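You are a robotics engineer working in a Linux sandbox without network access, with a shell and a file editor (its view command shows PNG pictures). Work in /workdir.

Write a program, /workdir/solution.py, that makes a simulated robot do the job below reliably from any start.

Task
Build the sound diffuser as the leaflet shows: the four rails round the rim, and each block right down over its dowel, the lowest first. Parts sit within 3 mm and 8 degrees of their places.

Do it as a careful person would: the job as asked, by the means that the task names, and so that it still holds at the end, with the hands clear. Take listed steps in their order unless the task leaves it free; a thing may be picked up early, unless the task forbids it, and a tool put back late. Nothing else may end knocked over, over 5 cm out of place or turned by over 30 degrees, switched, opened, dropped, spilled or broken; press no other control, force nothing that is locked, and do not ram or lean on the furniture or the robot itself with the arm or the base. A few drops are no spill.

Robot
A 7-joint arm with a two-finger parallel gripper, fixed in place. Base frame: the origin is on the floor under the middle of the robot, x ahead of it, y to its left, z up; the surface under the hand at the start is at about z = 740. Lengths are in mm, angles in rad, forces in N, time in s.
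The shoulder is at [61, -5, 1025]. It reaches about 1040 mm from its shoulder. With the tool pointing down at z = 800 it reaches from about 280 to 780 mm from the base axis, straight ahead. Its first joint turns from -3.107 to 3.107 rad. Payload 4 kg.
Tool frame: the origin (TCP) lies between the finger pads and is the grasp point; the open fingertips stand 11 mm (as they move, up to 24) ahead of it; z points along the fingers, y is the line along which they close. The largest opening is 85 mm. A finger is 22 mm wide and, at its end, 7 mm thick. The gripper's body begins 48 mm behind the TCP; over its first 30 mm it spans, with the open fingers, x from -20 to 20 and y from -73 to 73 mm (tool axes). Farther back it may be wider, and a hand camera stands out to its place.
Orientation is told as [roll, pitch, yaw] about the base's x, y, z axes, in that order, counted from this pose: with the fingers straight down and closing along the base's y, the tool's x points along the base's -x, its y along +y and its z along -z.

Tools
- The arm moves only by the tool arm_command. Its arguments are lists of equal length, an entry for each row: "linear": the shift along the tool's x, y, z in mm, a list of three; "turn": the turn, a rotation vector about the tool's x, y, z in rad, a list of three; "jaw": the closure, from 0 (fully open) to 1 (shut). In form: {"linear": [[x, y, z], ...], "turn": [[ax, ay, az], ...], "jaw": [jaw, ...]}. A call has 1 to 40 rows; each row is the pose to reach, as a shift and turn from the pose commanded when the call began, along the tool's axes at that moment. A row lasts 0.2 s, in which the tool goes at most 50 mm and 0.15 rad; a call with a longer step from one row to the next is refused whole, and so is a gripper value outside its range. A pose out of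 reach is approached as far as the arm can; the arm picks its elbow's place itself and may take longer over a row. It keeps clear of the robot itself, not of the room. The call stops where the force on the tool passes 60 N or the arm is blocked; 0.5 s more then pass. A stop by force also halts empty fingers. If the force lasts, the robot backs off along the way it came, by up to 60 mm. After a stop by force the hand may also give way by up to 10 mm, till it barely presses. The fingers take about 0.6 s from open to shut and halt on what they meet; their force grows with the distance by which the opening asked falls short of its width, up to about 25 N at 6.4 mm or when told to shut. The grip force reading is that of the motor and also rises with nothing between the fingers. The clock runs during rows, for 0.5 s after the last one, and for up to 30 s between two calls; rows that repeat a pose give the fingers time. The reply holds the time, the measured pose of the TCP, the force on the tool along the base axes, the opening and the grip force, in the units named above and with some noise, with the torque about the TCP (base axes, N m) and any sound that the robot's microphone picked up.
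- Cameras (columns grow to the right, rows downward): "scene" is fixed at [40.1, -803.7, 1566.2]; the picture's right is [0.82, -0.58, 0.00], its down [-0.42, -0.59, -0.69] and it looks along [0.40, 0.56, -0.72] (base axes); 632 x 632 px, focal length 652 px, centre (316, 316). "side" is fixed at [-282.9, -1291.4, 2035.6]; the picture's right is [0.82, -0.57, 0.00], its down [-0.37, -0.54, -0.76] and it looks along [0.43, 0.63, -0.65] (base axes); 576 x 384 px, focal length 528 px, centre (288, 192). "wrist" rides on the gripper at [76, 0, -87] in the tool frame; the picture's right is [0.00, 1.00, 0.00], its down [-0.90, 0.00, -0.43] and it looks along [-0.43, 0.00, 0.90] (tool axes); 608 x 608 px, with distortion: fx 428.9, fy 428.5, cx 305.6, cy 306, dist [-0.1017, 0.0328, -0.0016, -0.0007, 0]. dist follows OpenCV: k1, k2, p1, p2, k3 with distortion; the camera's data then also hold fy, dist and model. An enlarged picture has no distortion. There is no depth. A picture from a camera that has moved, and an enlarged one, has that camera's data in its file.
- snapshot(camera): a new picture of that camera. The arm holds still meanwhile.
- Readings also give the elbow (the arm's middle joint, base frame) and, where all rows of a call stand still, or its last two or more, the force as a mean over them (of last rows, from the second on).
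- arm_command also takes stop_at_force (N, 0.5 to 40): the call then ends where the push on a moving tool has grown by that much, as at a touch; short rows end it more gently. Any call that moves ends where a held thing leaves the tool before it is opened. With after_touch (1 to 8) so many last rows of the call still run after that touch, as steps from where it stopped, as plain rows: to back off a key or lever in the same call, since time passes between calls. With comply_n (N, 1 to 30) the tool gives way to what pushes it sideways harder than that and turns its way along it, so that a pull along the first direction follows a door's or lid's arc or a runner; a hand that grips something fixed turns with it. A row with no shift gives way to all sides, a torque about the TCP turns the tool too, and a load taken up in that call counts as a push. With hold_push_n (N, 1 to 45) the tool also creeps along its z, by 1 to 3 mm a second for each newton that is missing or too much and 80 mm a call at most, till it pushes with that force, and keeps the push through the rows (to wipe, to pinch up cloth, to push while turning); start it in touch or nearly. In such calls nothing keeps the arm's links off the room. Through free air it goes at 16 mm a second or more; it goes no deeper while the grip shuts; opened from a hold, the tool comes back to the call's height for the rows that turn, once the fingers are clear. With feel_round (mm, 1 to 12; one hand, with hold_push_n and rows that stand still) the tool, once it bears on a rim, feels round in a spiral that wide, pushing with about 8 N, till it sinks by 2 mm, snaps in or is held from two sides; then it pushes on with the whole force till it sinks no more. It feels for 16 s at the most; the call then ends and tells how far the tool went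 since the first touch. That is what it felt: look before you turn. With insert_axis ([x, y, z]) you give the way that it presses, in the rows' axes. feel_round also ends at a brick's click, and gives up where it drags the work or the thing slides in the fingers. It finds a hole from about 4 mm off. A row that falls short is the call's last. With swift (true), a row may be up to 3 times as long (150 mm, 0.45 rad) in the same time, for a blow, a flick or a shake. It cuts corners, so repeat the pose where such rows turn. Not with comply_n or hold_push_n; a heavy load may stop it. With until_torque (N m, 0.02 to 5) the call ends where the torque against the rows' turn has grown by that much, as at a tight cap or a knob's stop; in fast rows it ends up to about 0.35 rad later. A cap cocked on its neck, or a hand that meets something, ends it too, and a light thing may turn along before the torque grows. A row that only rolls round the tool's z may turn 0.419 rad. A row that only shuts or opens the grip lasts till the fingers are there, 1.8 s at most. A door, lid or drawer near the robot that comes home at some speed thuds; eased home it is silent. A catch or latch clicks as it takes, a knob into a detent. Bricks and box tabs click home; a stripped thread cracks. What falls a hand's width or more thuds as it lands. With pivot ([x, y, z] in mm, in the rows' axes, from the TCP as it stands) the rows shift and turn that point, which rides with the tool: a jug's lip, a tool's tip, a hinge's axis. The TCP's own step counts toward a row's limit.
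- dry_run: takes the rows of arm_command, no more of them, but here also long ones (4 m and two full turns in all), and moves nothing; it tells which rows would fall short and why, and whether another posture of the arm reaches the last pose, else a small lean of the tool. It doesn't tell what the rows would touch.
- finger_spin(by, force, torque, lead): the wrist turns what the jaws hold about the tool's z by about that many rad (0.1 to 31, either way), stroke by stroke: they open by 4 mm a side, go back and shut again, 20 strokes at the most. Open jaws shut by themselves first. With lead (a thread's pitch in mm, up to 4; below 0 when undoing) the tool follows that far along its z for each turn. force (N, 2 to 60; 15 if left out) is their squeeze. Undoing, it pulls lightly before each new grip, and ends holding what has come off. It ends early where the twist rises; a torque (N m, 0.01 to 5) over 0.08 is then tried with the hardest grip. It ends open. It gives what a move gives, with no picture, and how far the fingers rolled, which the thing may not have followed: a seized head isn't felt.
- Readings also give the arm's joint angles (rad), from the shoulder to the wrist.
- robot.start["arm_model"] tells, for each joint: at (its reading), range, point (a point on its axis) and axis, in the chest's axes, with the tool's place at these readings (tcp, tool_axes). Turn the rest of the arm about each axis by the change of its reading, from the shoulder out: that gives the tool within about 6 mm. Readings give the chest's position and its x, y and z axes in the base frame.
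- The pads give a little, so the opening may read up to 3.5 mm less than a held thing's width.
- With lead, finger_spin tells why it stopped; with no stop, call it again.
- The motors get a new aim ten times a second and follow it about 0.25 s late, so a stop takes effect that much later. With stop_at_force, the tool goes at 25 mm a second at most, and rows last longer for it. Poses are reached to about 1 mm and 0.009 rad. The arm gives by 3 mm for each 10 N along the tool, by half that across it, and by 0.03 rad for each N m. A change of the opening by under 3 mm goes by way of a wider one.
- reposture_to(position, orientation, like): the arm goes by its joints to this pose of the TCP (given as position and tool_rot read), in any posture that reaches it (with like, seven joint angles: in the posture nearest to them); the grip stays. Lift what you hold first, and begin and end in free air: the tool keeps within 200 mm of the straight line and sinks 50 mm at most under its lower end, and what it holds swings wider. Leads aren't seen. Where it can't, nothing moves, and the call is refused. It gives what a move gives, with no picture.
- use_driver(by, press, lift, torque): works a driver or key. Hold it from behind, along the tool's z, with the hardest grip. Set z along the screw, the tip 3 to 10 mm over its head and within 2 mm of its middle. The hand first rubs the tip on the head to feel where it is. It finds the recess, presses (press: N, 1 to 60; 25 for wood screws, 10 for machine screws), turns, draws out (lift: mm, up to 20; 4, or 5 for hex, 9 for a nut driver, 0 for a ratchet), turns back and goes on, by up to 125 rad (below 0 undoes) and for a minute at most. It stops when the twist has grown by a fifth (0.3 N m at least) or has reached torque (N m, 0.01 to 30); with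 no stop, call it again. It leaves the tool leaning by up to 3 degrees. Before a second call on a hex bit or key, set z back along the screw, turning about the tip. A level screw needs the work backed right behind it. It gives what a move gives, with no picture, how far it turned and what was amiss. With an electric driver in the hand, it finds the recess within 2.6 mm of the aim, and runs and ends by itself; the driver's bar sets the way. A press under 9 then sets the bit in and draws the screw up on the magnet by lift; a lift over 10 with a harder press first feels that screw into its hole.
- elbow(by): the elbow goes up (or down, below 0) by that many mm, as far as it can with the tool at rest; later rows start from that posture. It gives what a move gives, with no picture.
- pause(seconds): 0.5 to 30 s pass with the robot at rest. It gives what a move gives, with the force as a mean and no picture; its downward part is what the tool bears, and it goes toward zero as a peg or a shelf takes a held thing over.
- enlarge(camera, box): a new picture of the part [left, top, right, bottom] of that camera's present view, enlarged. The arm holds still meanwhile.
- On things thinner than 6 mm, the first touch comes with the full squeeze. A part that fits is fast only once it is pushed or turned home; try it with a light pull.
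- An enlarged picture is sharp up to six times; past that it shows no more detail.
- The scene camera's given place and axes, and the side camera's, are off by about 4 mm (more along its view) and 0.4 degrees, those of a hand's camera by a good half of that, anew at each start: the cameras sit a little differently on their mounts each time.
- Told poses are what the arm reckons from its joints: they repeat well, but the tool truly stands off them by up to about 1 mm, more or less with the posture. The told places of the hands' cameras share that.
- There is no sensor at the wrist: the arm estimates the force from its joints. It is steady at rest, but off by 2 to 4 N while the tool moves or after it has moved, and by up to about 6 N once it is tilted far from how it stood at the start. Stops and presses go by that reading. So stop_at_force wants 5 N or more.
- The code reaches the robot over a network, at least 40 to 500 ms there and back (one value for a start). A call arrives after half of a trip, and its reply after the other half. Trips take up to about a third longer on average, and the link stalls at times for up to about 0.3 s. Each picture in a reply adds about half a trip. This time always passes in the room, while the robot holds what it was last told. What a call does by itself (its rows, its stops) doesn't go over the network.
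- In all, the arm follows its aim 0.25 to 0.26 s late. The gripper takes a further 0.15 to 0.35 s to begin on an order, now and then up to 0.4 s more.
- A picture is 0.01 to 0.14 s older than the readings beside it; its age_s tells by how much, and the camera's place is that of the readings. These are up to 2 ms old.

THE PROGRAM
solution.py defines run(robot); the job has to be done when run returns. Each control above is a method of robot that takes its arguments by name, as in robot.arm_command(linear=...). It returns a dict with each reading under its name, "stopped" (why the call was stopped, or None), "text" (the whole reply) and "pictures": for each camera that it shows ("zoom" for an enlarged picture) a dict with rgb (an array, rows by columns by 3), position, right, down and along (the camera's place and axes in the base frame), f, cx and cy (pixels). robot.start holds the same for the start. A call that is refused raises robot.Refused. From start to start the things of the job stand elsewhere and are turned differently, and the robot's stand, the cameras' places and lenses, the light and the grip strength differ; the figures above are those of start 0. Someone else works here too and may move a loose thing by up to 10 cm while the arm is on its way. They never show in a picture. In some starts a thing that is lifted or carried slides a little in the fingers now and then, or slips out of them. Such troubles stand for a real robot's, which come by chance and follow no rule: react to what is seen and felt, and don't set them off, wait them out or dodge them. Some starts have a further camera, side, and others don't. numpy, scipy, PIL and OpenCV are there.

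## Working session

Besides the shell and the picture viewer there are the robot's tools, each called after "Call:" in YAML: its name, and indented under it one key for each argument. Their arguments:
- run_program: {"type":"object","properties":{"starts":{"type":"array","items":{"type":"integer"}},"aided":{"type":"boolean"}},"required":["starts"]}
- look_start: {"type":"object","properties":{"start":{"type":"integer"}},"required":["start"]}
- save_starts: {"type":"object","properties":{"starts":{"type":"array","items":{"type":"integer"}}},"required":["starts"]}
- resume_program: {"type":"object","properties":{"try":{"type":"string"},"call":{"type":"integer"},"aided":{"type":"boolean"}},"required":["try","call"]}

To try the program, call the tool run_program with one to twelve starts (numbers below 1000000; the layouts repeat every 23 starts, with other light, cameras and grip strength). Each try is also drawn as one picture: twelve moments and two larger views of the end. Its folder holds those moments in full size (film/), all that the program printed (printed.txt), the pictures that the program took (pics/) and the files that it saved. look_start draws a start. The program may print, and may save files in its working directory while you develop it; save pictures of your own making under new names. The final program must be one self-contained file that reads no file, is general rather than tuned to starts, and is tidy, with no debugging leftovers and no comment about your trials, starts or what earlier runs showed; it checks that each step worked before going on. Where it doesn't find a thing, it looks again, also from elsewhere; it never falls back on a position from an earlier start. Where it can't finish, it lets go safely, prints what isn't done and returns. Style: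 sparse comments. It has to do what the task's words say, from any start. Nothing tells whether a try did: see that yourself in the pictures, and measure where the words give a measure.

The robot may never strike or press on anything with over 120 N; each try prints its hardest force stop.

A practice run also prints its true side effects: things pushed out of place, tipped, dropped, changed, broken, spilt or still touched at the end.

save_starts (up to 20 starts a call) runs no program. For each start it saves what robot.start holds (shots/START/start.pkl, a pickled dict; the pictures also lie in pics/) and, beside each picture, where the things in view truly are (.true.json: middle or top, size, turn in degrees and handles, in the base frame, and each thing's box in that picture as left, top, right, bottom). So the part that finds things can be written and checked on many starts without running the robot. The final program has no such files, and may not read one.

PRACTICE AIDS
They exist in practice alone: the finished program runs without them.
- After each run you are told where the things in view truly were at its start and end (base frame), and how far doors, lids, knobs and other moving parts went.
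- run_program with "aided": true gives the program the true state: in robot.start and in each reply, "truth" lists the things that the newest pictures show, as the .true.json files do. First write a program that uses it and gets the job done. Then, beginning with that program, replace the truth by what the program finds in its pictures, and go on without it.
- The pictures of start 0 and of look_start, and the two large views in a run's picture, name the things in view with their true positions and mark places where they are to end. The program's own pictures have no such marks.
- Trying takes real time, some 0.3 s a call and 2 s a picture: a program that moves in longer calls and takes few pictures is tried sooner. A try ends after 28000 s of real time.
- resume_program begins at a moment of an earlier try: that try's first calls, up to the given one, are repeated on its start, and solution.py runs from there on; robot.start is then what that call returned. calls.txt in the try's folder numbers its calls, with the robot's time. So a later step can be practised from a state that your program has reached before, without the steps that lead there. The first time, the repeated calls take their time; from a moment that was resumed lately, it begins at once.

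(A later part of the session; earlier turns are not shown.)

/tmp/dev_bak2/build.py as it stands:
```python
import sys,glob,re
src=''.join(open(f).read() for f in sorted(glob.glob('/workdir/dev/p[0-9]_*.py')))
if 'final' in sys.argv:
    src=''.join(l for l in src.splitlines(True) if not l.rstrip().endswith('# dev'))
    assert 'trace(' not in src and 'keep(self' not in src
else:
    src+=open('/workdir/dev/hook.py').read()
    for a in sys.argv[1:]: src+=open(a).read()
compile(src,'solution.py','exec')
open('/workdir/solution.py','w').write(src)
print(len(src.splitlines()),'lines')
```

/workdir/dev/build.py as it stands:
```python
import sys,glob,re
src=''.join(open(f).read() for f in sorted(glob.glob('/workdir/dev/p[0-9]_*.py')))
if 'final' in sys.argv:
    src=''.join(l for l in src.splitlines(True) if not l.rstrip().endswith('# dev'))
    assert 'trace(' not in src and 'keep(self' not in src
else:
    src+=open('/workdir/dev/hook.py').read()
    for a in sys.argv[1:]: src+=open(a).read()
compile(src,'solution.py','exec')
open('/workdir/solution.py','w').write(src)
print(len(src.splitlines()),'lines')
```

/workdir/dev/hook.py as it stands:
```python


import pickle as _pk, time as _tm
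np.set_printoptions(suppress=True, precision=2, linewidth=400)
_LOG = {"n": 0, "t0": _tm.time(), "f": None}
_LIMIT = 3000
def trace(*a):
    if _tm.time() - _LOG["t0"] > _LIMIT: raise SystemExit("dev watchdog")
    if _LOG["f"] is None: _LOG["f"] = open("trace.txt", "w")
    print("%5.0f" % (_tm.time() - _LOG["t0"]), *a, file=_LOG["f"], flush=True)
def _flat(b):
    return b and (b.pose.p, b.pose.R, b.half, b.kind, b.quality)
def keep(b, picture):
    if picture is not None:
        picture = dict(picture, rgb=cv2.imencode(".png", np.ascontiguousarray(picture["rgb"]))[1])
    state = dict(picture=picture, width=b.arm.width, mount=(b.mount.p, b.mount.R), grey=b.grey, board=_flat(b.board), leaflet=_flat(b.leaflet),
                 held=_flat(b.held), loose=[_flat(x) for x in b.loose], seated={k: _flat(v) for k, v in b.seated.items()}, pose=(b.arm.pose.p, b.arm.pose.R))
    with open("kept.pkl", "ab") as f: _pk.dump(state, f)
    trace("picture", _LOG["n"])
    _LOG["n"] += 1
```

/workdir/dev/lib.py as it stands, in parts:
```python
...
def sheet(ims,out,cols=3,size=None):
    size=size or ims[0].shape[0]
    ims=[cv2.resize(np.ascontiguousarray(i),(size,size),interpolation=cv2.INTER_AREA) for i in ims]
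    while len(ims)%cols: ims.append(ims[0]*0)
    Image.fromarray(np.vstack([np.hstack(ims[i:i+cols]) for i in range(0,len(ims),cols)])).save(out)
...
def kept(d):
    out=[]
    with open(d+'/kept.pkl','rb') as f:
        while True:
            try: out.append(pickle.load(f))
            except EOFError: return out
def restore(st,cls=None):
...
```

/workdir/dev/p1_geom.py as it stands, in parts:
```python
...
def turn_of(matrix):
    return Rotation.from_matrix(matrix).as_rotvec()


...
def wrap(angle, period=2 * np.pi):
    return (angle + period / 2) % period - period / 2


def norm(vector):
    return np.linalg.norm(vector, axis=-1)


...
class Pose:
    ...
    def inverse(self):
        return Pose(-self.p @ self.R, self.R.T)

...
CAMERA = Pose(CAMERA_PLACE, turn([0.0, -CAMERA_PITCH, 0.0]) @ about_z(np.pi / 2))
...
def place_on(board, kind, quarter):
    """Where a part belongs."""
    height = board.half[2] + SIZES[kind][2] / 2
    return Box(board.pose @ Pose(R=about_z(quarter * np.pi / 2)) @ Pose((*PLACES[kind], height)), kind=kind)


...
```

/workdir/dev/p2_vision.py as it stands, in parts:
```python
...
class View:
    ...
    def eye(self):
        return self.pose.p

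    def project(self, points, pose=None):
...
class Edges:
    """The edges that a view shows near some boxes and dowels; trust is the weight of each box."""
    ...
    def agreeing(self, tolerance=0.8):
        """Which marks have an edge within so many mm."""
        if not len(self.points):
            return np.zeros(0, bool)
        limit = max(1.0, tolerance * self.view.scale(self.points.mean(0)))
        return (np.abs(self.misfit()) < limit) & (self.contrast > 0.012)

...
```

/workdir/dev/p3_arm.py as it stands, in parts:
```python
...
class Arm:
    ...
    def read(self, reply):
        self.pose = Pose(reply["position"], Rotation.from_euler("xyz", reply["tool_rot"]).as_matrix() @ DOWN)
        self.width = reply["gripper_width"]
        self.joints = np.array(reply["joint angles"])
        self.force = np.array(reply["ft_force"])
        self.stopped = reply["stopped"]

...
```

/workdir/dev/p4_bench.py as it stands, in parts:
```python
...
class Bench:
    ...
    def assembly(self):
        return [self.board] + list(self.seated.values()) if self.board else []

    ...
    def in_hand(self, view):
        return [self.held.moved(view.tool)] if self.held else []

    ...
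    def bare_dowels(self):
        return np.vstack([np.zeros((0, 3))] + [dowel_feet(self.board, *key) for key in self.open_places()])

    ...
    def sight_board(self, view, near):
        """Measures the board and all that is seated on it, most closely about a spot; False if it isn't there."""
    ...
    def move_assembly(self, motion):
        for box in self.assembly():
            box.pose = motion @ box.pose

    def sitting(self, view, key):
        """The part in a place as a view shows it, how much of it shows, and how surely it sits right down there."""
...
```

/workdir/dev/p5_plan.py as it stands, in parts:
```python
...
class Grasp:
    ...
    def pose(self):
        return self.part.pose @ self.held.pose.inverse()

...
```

```bash
cd /workdir; cat > /tmp/x.py <<'E'
exec(open('/workdir/dev/lib.py').read())
for d in ('015_start58','015_start42','016_start45','017_start61','017_start16'):
    K=kept('/workdir/runs/'+d); A=[];T=[];W=[];RR=[]
    for k in K:
        p=k['picture']
        if p is None: continue
        told=Pose(p['position'],Rotation.from_matrix(np.array([p['right'],p['down'],p['along']]).T).as_matrix()); tool=told@CAMERA.inverse()
        A.append(tool.p-k['pose'][0]); T.append(A[-1]@tool.R); W.append(turn_of(tool.R@k['pose'][1].T)*1000); RR.append(tool.R)
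    A,T,W,RR=map(np.array,(A,T,W,RR))
    M=np.concatenate([np.tile(np.eye(3),(len(A),1,1)),RR],2)[:,:2].reshape(-1,6)[:,[0,1,3,4]]; x=np.linalg.lstsq(M,A[:,:2].ravel(),rcond=None)[0]
    print(d,'world',A.mean(0),A.std(0),'tool',T.mean(0),'rot',W.mean(0),W.std(0),'joint',x)
print(p['position'],p['right'],k['pose'][0])
E
python3 /tmp/x.py; head -5 runs/017_start61/calls.txt | cut -c1-300
```

```text
015_start58 world [ 0.07  0.18 -0.02] [0.18 0.23 0.26] tool [-0.05 -0.03  0.01] rot [-1.02 -0.92  0.47] [0.94 0.9  0.9 ] joint [ 0.08  0.18 -0.04  0.01]
015_start42 world [ 0.17 -0.05  0.04] [0.21 0.2  0.23] tool [-0.    0.03 -0.05] rot [ 0.76 -0.7   0.44] [0.95 0.76 0.7 ] joint [ 0.19 -0.05 -0.05  0.03]
016_start45 world [ 0.19 -0.12  0.03] [0.19 0.21 0.23] tool [ 0.01  0.02 -0.03] rot [ 0.2  -0.63  0.07] [0.9  0.95 0.84] joint [ 0.19 -0.12 -0.03  0.01]
017_start61 world [ 0.3  -0.01  0.04] [0.18 0.17 0.19] tool [ 0.02 -0.14 -0.04] rot [ 0.1 -0.9 -1.3] [0.86 0.84 0.66] joint [ 0.28 -0.03 -0.03 -0.07]
017_start16 world [-0.08 -0.33  0.01] [0.23 0.24 0.25] tool [ 0.05  0.03 -0.  ] rot [-1.17  0.37 -0.77] [0.99 0.89 0.86] joint [-0.09 -0.35 -0.03 -0.05]
1 1.0 s arm_command
2 1.9 s reposture_to
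3 5.1 s arm_command
4 5.2 s snapshot
5 6.2 s elbowTraceback (most recent call last):
  File "/tmp/x.py", line 12, in <module>
    print(p['position'],p['right'],k['pose'][0])
          ~^^^^^^^^^^^^
TypeError: 'NoneType' object is not subscriptable
```

```bash
cd /workdir; cat > /tmp/x.py <<'E'
exec(open('/workdir/dev/lib.py').read())
K=kept('/workdir/runs/017_start61')
for i in range(85,len(K)-1):
    b,v=restore(K[i]); key=[k for k in b.seated if k[0]=='orange' and norm(b.seated[k].p[:2]-(406,-466))<5]
    if not key: continue
    if not b.sight_board(v,b.seated[key[0]].p): continue
    part,seen,s=b.sitting(v,key[0])
    if seen>.3: print(i,b.held and b.held.kind,len(b.seated),round(wrap(part.pose.yaw-place_on(b.board,*key[0]).pose.yaw)*1000),round(seen,2),round(s,2))
E
python3 /tmp/x.py; grep "seat \|reached b\|reached t" runs/017_start61/trace.txt | tail -18 | cut -c1-120; grep -n "reached brown" runs/017_start16/trace.txt | cut -c1-120
```

```text
86 None 11 -12 1.0 0.81
87 None 11 -9 0.78 0.91
88 None 11 -6 0.32 0.9
90 orange 11 -4 0.5 0.79
91 orange 11 -8 0.47 0.82
92 None 12 -7 0.7 0.89
98 None 13 -11 0.49 0.88
101 teal 13 -8 0.35 0.91
107 teal 14 -2 0.46 0.72
108 teal 14 4 0.31 0.81
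110 None 15 51 0.37 0.59
116 None 16 40 0.46 0.79
122 None 17 58 0.43 0.0
123 None 17 40 0.74 0.78
124 None 17 43 0.71 0.85
125 brown 17 50 0.66 0.92
126 brown 17 51 0.46 0.9
128 None 18 49 0.52 0.91
134 None 19 56 0.54 0.85
142 None 20 50 0.67 0.83
143 None 20 49 0.74 0.67
144 None 20 51 0.6 0.92
145 None 20 51 0.96 0.75
  734 seat orange 0 [573.79  -0.81 820.06   4.74   0.    -0.  ]
  775 seat teal 2 [689.5   -0.96 835.12   3.32   0.     0.  ]
  799 reached teal (0, 0, 0) [ 0.78 -0.53  1.  ] by tool [ 0.33 -0.69  1.01]
  825 seat teal 3 [678.49  -0.75 834.64   4.69   0.     0.  ]
  851 reached teal (0, 0, 0) [ 0.38 -0.17  0.79] by tool [-0.28 -0.36  0.88]
  878 seat teal 1 [552.09  -1.   836.     1.79  -0.01   0.  ]
  909 reached teal (0, 0, 0) [-0.18 -0.1   0.78] by tool [-0.39  0.12  0.46]
  935 seat teal 0 [539.15  -0.75 847.39   4.68   0.    -0.  ]
  963 reached teal (0, 0, 0) [-0.24  0.01  0.71] by tool [-0.44 -0.13  1.04]
  984 seat brown 3 [680.38  -0.86 860.13   3.22  -0.01  -0.  ]
 1006 reached brown (0, 0, 0) [ 0.26 -0.35  0.01] by tool [-0.35 -0.06  0.2 ]
 1024 seat brown 2 [620.78  -0.98 860.43   1.77  -0.     0.  ]
 1050 reached brown (0, 0, 0) [ 0.05 -0.41  0.64] by tool [-0.23 -0.35  0.47]
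 1072 seat brown 0 [609.1   -0.75 860.47   4.69   0.12  -0.  ]
 1096 reached brown (0, 0, 0) [ 0.06 -0.11  0.11] by tool [-0.53 -0.36  0.09]
 1117 seat brown 1 [541.47  -0.88 860.6    4.81   0.24   0.03]
 1144 reached brown (0, 0, 0) [ 0.5  -0.53  8.08] by tool [ 0.55 -0.96  8.09]
 1154 reached brown (0, 0, 0) [ 0.37 -0.09 -0.23] by tool [ 0.23  0.21 -0.13]
627: 1067 reached brown (0, 0, 0) [0.28 0.21 0.11] by tool [0.26 0.52 0.05]
659: 1120 reached brown (0, 0, 0) [-0.05  0.22  0.56] by tool [0.47 0.17 0.54]
691: 1172 reached brown (0, 0, 0) [ 0.63 -0.33  8.65] by tool [ 0.84 -0.12  8.71]
696: 1187 reached brown (0, 0, 0) [ 0.74 -0.39  9.48] by tool [0.59 0.18 9.48]
701: 1203 reached brown (0.8, 0, 0) [ 0.13 -0.67  9.56] by tool [ 0.41 -0.66  9.6 ]
706: 1221 reached brown (-0.8, 0, 0) [-0.06  0.06  0.51] by tool [0.07 0.46 0.35]
739: 1275 reached brown (0, 0, 0) [ 0.31 -0.18 -0.1 ] by tool [ 0.75 -0.15 -0.15]
```

```bash
cd /workdir; cat > dev/t31.py <<'E'
exec(open('/workdir/dev/lib.py').read())
ims=[]
for a in sys.argv[1:]:
    d,i=a.split(':'); K=kept('/workdir/runs/'+d); i=int(i)
    b,v=restore(K[i]); n,_=restore(dict(K[i+1],picture=None))
    if len(n.seated)==len(b.seated): b.board,b.seated=n.board,n.seated
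    else: b.move_assembly(n.board.pose@b.board.pose.inverse())
    e=Edges(v,b.assembly(),b.bare_dowels(),b.loose+b.in_hand(v),1.5); ok=e.agreeing(); im=cv2.resize(v.rgb.astype(np.uint8),None,fx=1.5,fy=1.5)
    for p,o in zip(v.project(e.points),ok): cv2.circle(im,tuple(int(x) for x in (p+.5)*1.5),2,(0,255,0) if o else (255,0,0),-1)
    print(a,ok.sum(),len(ok)); ims.append(im)
sheet(ims,'/workdir/view/m1.png',2,800)
E
for d in 017_start61 017_start16 016_start45; do awk '$2=="picture"{p=$3} $2=="board" && $3<0.7{print "'$d':" p, $3}' runs/$d/trace.txt; done
```

```text
017_start61:17 0.62
017_start61:30 0.68
017_start61:32 0.67
017_start16:17 0.66
016_start45:24 0.69
016_start45:25 0.66
```

```bash
cd /workdir; python3 dev/t31.py 017_start61:17 017_start61:32 017_start16:17 016_start45:25
```

```text
017_start61:17 137 218
017_start61:32 72 103
017_start16:17 158 234
016_start45:25 70 101
```

View /workdir/view/m1.png

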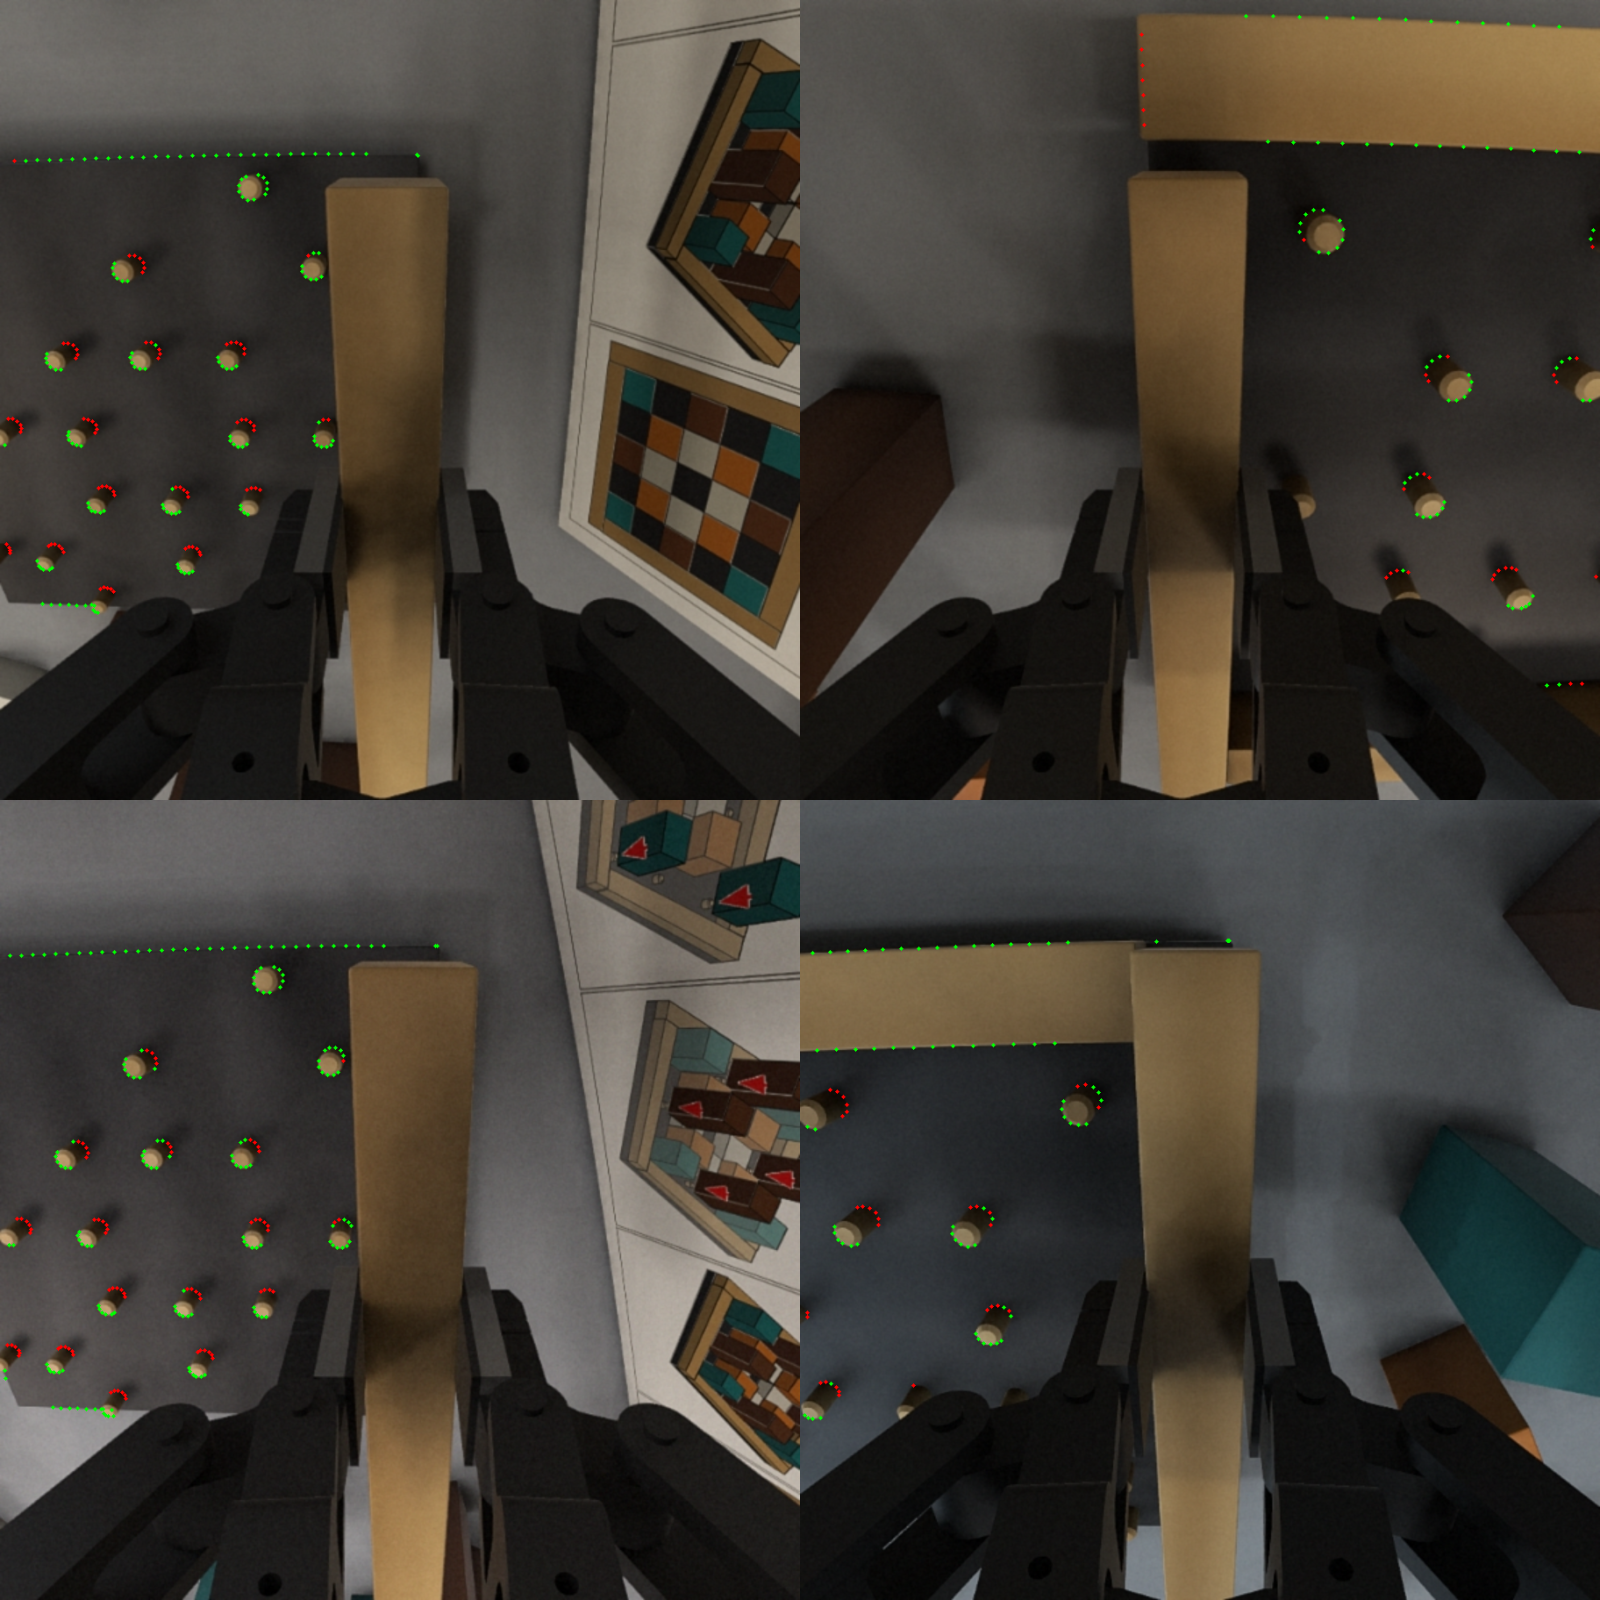

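```bash
cd /workdir; ls; wc -l dev/p*.py dev/hook.py dev/build.py solution.py; cat dev/p1_geom.py
```

```text
dev
pics
runs
shots
solution.py
start0
view
   263 dev/p1_geom.py
   675 dev/p2_vision.py
   151 dev/p3_arm.py
   298 dev/p4_bench.py
   180 dev/p5_plan.py
   402 dev/p6_job.py
    20 dev/hook.py
    11 dev/build.py
  1989 solution.py
  3989 total
"""Builds the sound diffuser: four rails, then the white, orange, teal and brown blocks.

Things are boxes whose edges are fitted to the wrist camera's pictures. Lengths are in mm.
"""
import itertools

import cv2
import numpy as np
from scipy import ndimage
from scipy.spatial.transform import Rotation

# ---------------------------------------------------------------- the kit and its leaflet

TABLE = 740.0
SIZES = {
    "rail": (194.0, 20.0, 22.0),
    "white": (34.0, 34.0, 25.0),
    "orange": (34.0, 34.0, 50.0),
    "teal": (34.0, 34.0, 75.0),
    "brown": (34.0, 34.0, 100.0),
    "board": (216.0, 216.0, 20.0),
}
ROUNDING = 0.8  # of all edges
STEPS = ("rail", "white", "orange", "teal", "brown")
PITCH = 35.0
# One place of each kind on the board; quarter turns of the board give the other three.
PLACES = {
    "rail": (-10.0, 98.0),
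    "white": (PITCH, 0.0),
    "orange": (PITCH, PITCH),
    "teal": (2 * PITCH, 2 * PITCH),
    "brown": (2 * PITCH, 0.0),
}
RAIL_HOLES = (-60.0, 60.0)
DOWEL_RINGS = ((4.0, 0.0), (4.0, 9.5), (2.7, 11.0))  # radius and height
DOWEL_HEIGHT = DOWEL_RINGS[-1][1]
LEAFLET_SIZE = (420.0, 297.0)
LEAFLET_LEAN = np.radians(30)

# ---------------------------------------------------------------- the robot

SHOULDER = np.array([60.0, 0.0, 1025.0])
UPPER_ARM, FOREARM, WRIST_BACK = 421.0, 314.5, 309.5
OPENING = 85.0
CAMERA_PLACE, CAMERA_PITCH = (75.8, 0.0, -86.8), 0.4456
DOWN = np.diag([-1.0, 1.0, -1.0])
UP = np.array([0.0, 0.0, 1.0])

# ---------------------------------------------------------------- geometry


def turn(vector):
    return Rotation.from_rotvec(vector).as_matrix()


def turn_of(matrix):
    return Rotation.from_matrix(matrix).as_rotvec()


def about_z(angle):
    return turn([0.0, 0.0, angle])


def wrap(angle, period=2 * np.pi):
    return (angle + period / 2) % period - period / 2


def norm(vector):
    return np.linalg.norm(vector, axis=-1)


def unit(vector):
    return vector / np.maximum(norm(vector), 1e-9)[..., None]


def ramp(x, low, high):
    return np.clip((x - low) / (high - low), 0, 1)


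def bearing(point):
    return np.arctan2(point[1] - SHOULDER[1], point[0] - SHOULDER[0])


def radius(point):
    return norm(np.asarray(point)[..., :2] - SHOULDER[:2])


def polar(r, angle, z):
    return np.array([SHOULDER[0] + r * np.cos(angle), SHOULDER[1] + r * np.sin(angle), z])


class Pose:
    def __init__(self, p=(0.0, 0.0, 0.0), R=np.eye(3)):
        self.p = np.array(p, float)
        self.R = np.array(R, float)

    def __matmul__(self, other):
        return Pose(self.out(other.p), self.R @ other.R)

    def out(self, points):
        return np.asarray(points) @ self.R.T + self.p

    def into(self, points):
        return (np.asarray(points) - self.p) @ self.R

    def inverse(self):
        return Pose(-self.p @ self.R, self.R.T)

    def shifted(self, by):
        return Pose(self.p + by, self.R)

    def toward(self, other, share):
        return Pose(self.p + share * (other.p - self.p), turn(share * turn_of(other.R @ self.R.T)) @ self.R)

    @property
    def yaw(self):
        return np.arctan2(self.R[1, 0], self.R[0, 0])


CAMERA = Pose(CAMERA_PLACE, turn([0.0, -CAMERA_PITCH, 0.0]) @ about_z(np.pi / 2))


class Box:
    """A thing of the kit, or with no kind a mere obstacle. A part's z points away from its hole."""

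    SIGNS = np.array(list(itertools.product((-1.0, 1.0), repeat=3)))

    def __init__(self, pose, size=None, kind=None):
        self.pose = pose
        self.kind = kind
        self.half = np.array(SIZES[kind] if size is None else size, float) / 2
        self.quality = 0.0

    def at(self, pose):
        return Box(pose, 2 * self.half, self.kind)

    def moved(self, motion):
        return self.at(motion @ self.pose)

    def corners(self):
        return self.pose.out(self.SIGNS * self.half)

    @property
    def p(self):
        return self.pose.p

    @property
    def top(self):
        return self.p[2] + np.abs(self.pose.R[2]) @ self.half

    @property
    def bottom(self):
        return self.p[2] - np.abs(self.pose.R[2]) @ self.half

    @property
    def upright(self):
        return self.pose.R[2, 2] > 0.98


def spanning(x, y, z):
    limits = np.sort([x, y, z], axis=1)
    return Box(Pose(limits.mean(1)), limits[:, 1] - limits[:, 0])


def stack(boxes):
    return (np.array([b.pose.p for b in boxes]), np.array([b.pose.R for b in boxes]),
            np.array([b.half for b in boxes]))


def gaps(first, second):
    """The gap between each box of one list and each of the other, by separating axes."""
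    (pa, Ra, ha), (pb, Rb, hb) = stack(first), stack(second)
    shape = (len(first), len(second), 3, 3)
    A = np.broadcast_to(Ra.transpose(0, 2, 1)[:, None], shape)
    B = np.broadcast_to(Rb.transpose(0, 2, 1)[None], shape)
    mixed = np.cross(A[:, :, :, None], B[:, :, None]).reshape(shape[:2] + (9, 3))
    axes = np.concatenate([A, B, np.where(norm(mixed)[..., None] > 1e-3, unit(mixed), UP)], axis=2)
    apart = np.abs(np.einsum("abkx,abx->abk", axes, pb[None] - pa[:, None]))
    reach = (np.abs(axes @ Ra[:, None]) * ha[:, None, None]).sum(-1)
    reach += (np.abs(axes @ Rb[None]) * hb[None, :, None]).sum(-1)
    return (apart - reach).max(-1)


def clearance(first, second):
    return float(gaps(first, second).min()) if first and second else np.inf


def hidden(points, eye, boxes, grow=0.0):
    """Which of the points lie behind one of the boxes, seen from the eye."""
    if not boxes or not len(points):
        return np.zeros(len(points), bool)
    p, R, half = stack(boxes)
    start = np.einsum("bx,bxk->bk", eye - p, R)[:, None]
    rays = (points - eye) @ R
    rays[np.abs(rays) < 1e-9] = 1e-9
    a, b = (-(half + grow)[:, None] - start) / rays, ((half + grow)[:, None] - start) / rays
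    enter, leave = np.minimum(a, b).max(-1), np.maximum(a, b).min(-1)
    return ((enter < leave) & (leave > 0) & (enter < 1 - (2 * grow + 1.5) / norm(points - eye))).any(0)


def fingertip(width):
    """How far the fingertips stand ahead of the TCP at this opening."""
    return np.sqrt(57.5 ** 2 - (width / 2 - 5.5) ** 2) - 33.0


def finger_boxes(width):
    tip, pad = fingertip(width), width / 2
    boxes = []
    for s in (-1, 1):
        boxes.append(spanning((-11, 11), (s * pad, s * (pad + 8)), (tip - 38, tip)))
        boxes.append(spanning((-14, 14), (s * (pad + 6), s * (pad + 15)), (tip - 45, tip - 8)))
        for a, b, thick, wide in (((pad + 7.7, tip - 44.5), (13.2, -77.5), 13, 39),
                                  ((pad + 25.7, tip - 51), (62 - 0.12 * (OPENING - width), -86), 14, 26),
                                  ((pad + 7.7, tip - 44.5), (pad + 25.7, tip - 51), 13, 26)):
            a, b = np.array([0, s * a[0], a[1]]), np.array([0, s * b[0], b[1]])
            along = unit(b - a)
            axes = np.c_[[1, 0, 0], np.cross(along, [1, 0, 0]), along]
            boxes.append(Box(Pose((a + b) / 2, axes), (wide, thick, norm(b - a) + thick)))
    return boxes + [spanning((-20, 20), (-38, 38), (-100, -48))]


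def hand_boxes(width):
    """The hand with its cameras and the wrist, in the tool frame."""
    return finger_boxes(width) + [
        spanning((-58, 40), (-42, 42), (-160, -76)),
        spanning((38, 104), (-18, 18), (-125, -74)),
        spanning((30, 80), (-48, 48), (-200, -125)),
        spanning((-48, 48), (-48, 48), (-350, -150)),
    ]


def placed(boxes, pose):
    return [box.moved(pose) for box in boxes]


def hand_axes(yaw, tilt=0.0):
    """Fingers down, the camera behind them along yaw; a tilt points the fingers away from the camera."""
    return about_z(yaw) @ turn([0.0, -tilt, 0.0]) @ DOWN


def hand_yaw(pose):
    return np.arctan2(-pose.R[0, 1], pose.R[1, 1])


def place_on(board, kind, quarter):
    """Where a part belongs."""
    height = board.half[2] + SIZES[kind][2] / 2
    return Box(board.pose @ Pose(R=about_z(quarter * np.pi / 2)) @ Pose((*PLACES[kind], height)), kind=kind)


def holes(part):
    return part.pose.out([(x, 0.0, -part.half[2]) for x in (RAIL_HOLES if part.kind == "rail" else (0.0,))])


def dowel_feet(board, kind, quarter):
    return holes(place_on(board, kind, quarter))


def leaflet_box(x, y, yaw):
    """The sheet, standing with the middle of its foot at x, y and leaning back along yaw."""
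    width, height = LEAFLET_SIZE
    foot = Pose((x, y, TABLE + 2), about_z(yaw) @ turn([0.0, LEAFLET_LEAN, 0.0]))
    return Box(foot @ Pose((1.0, 0.0, height / 2)), (2.0, width, height))
```

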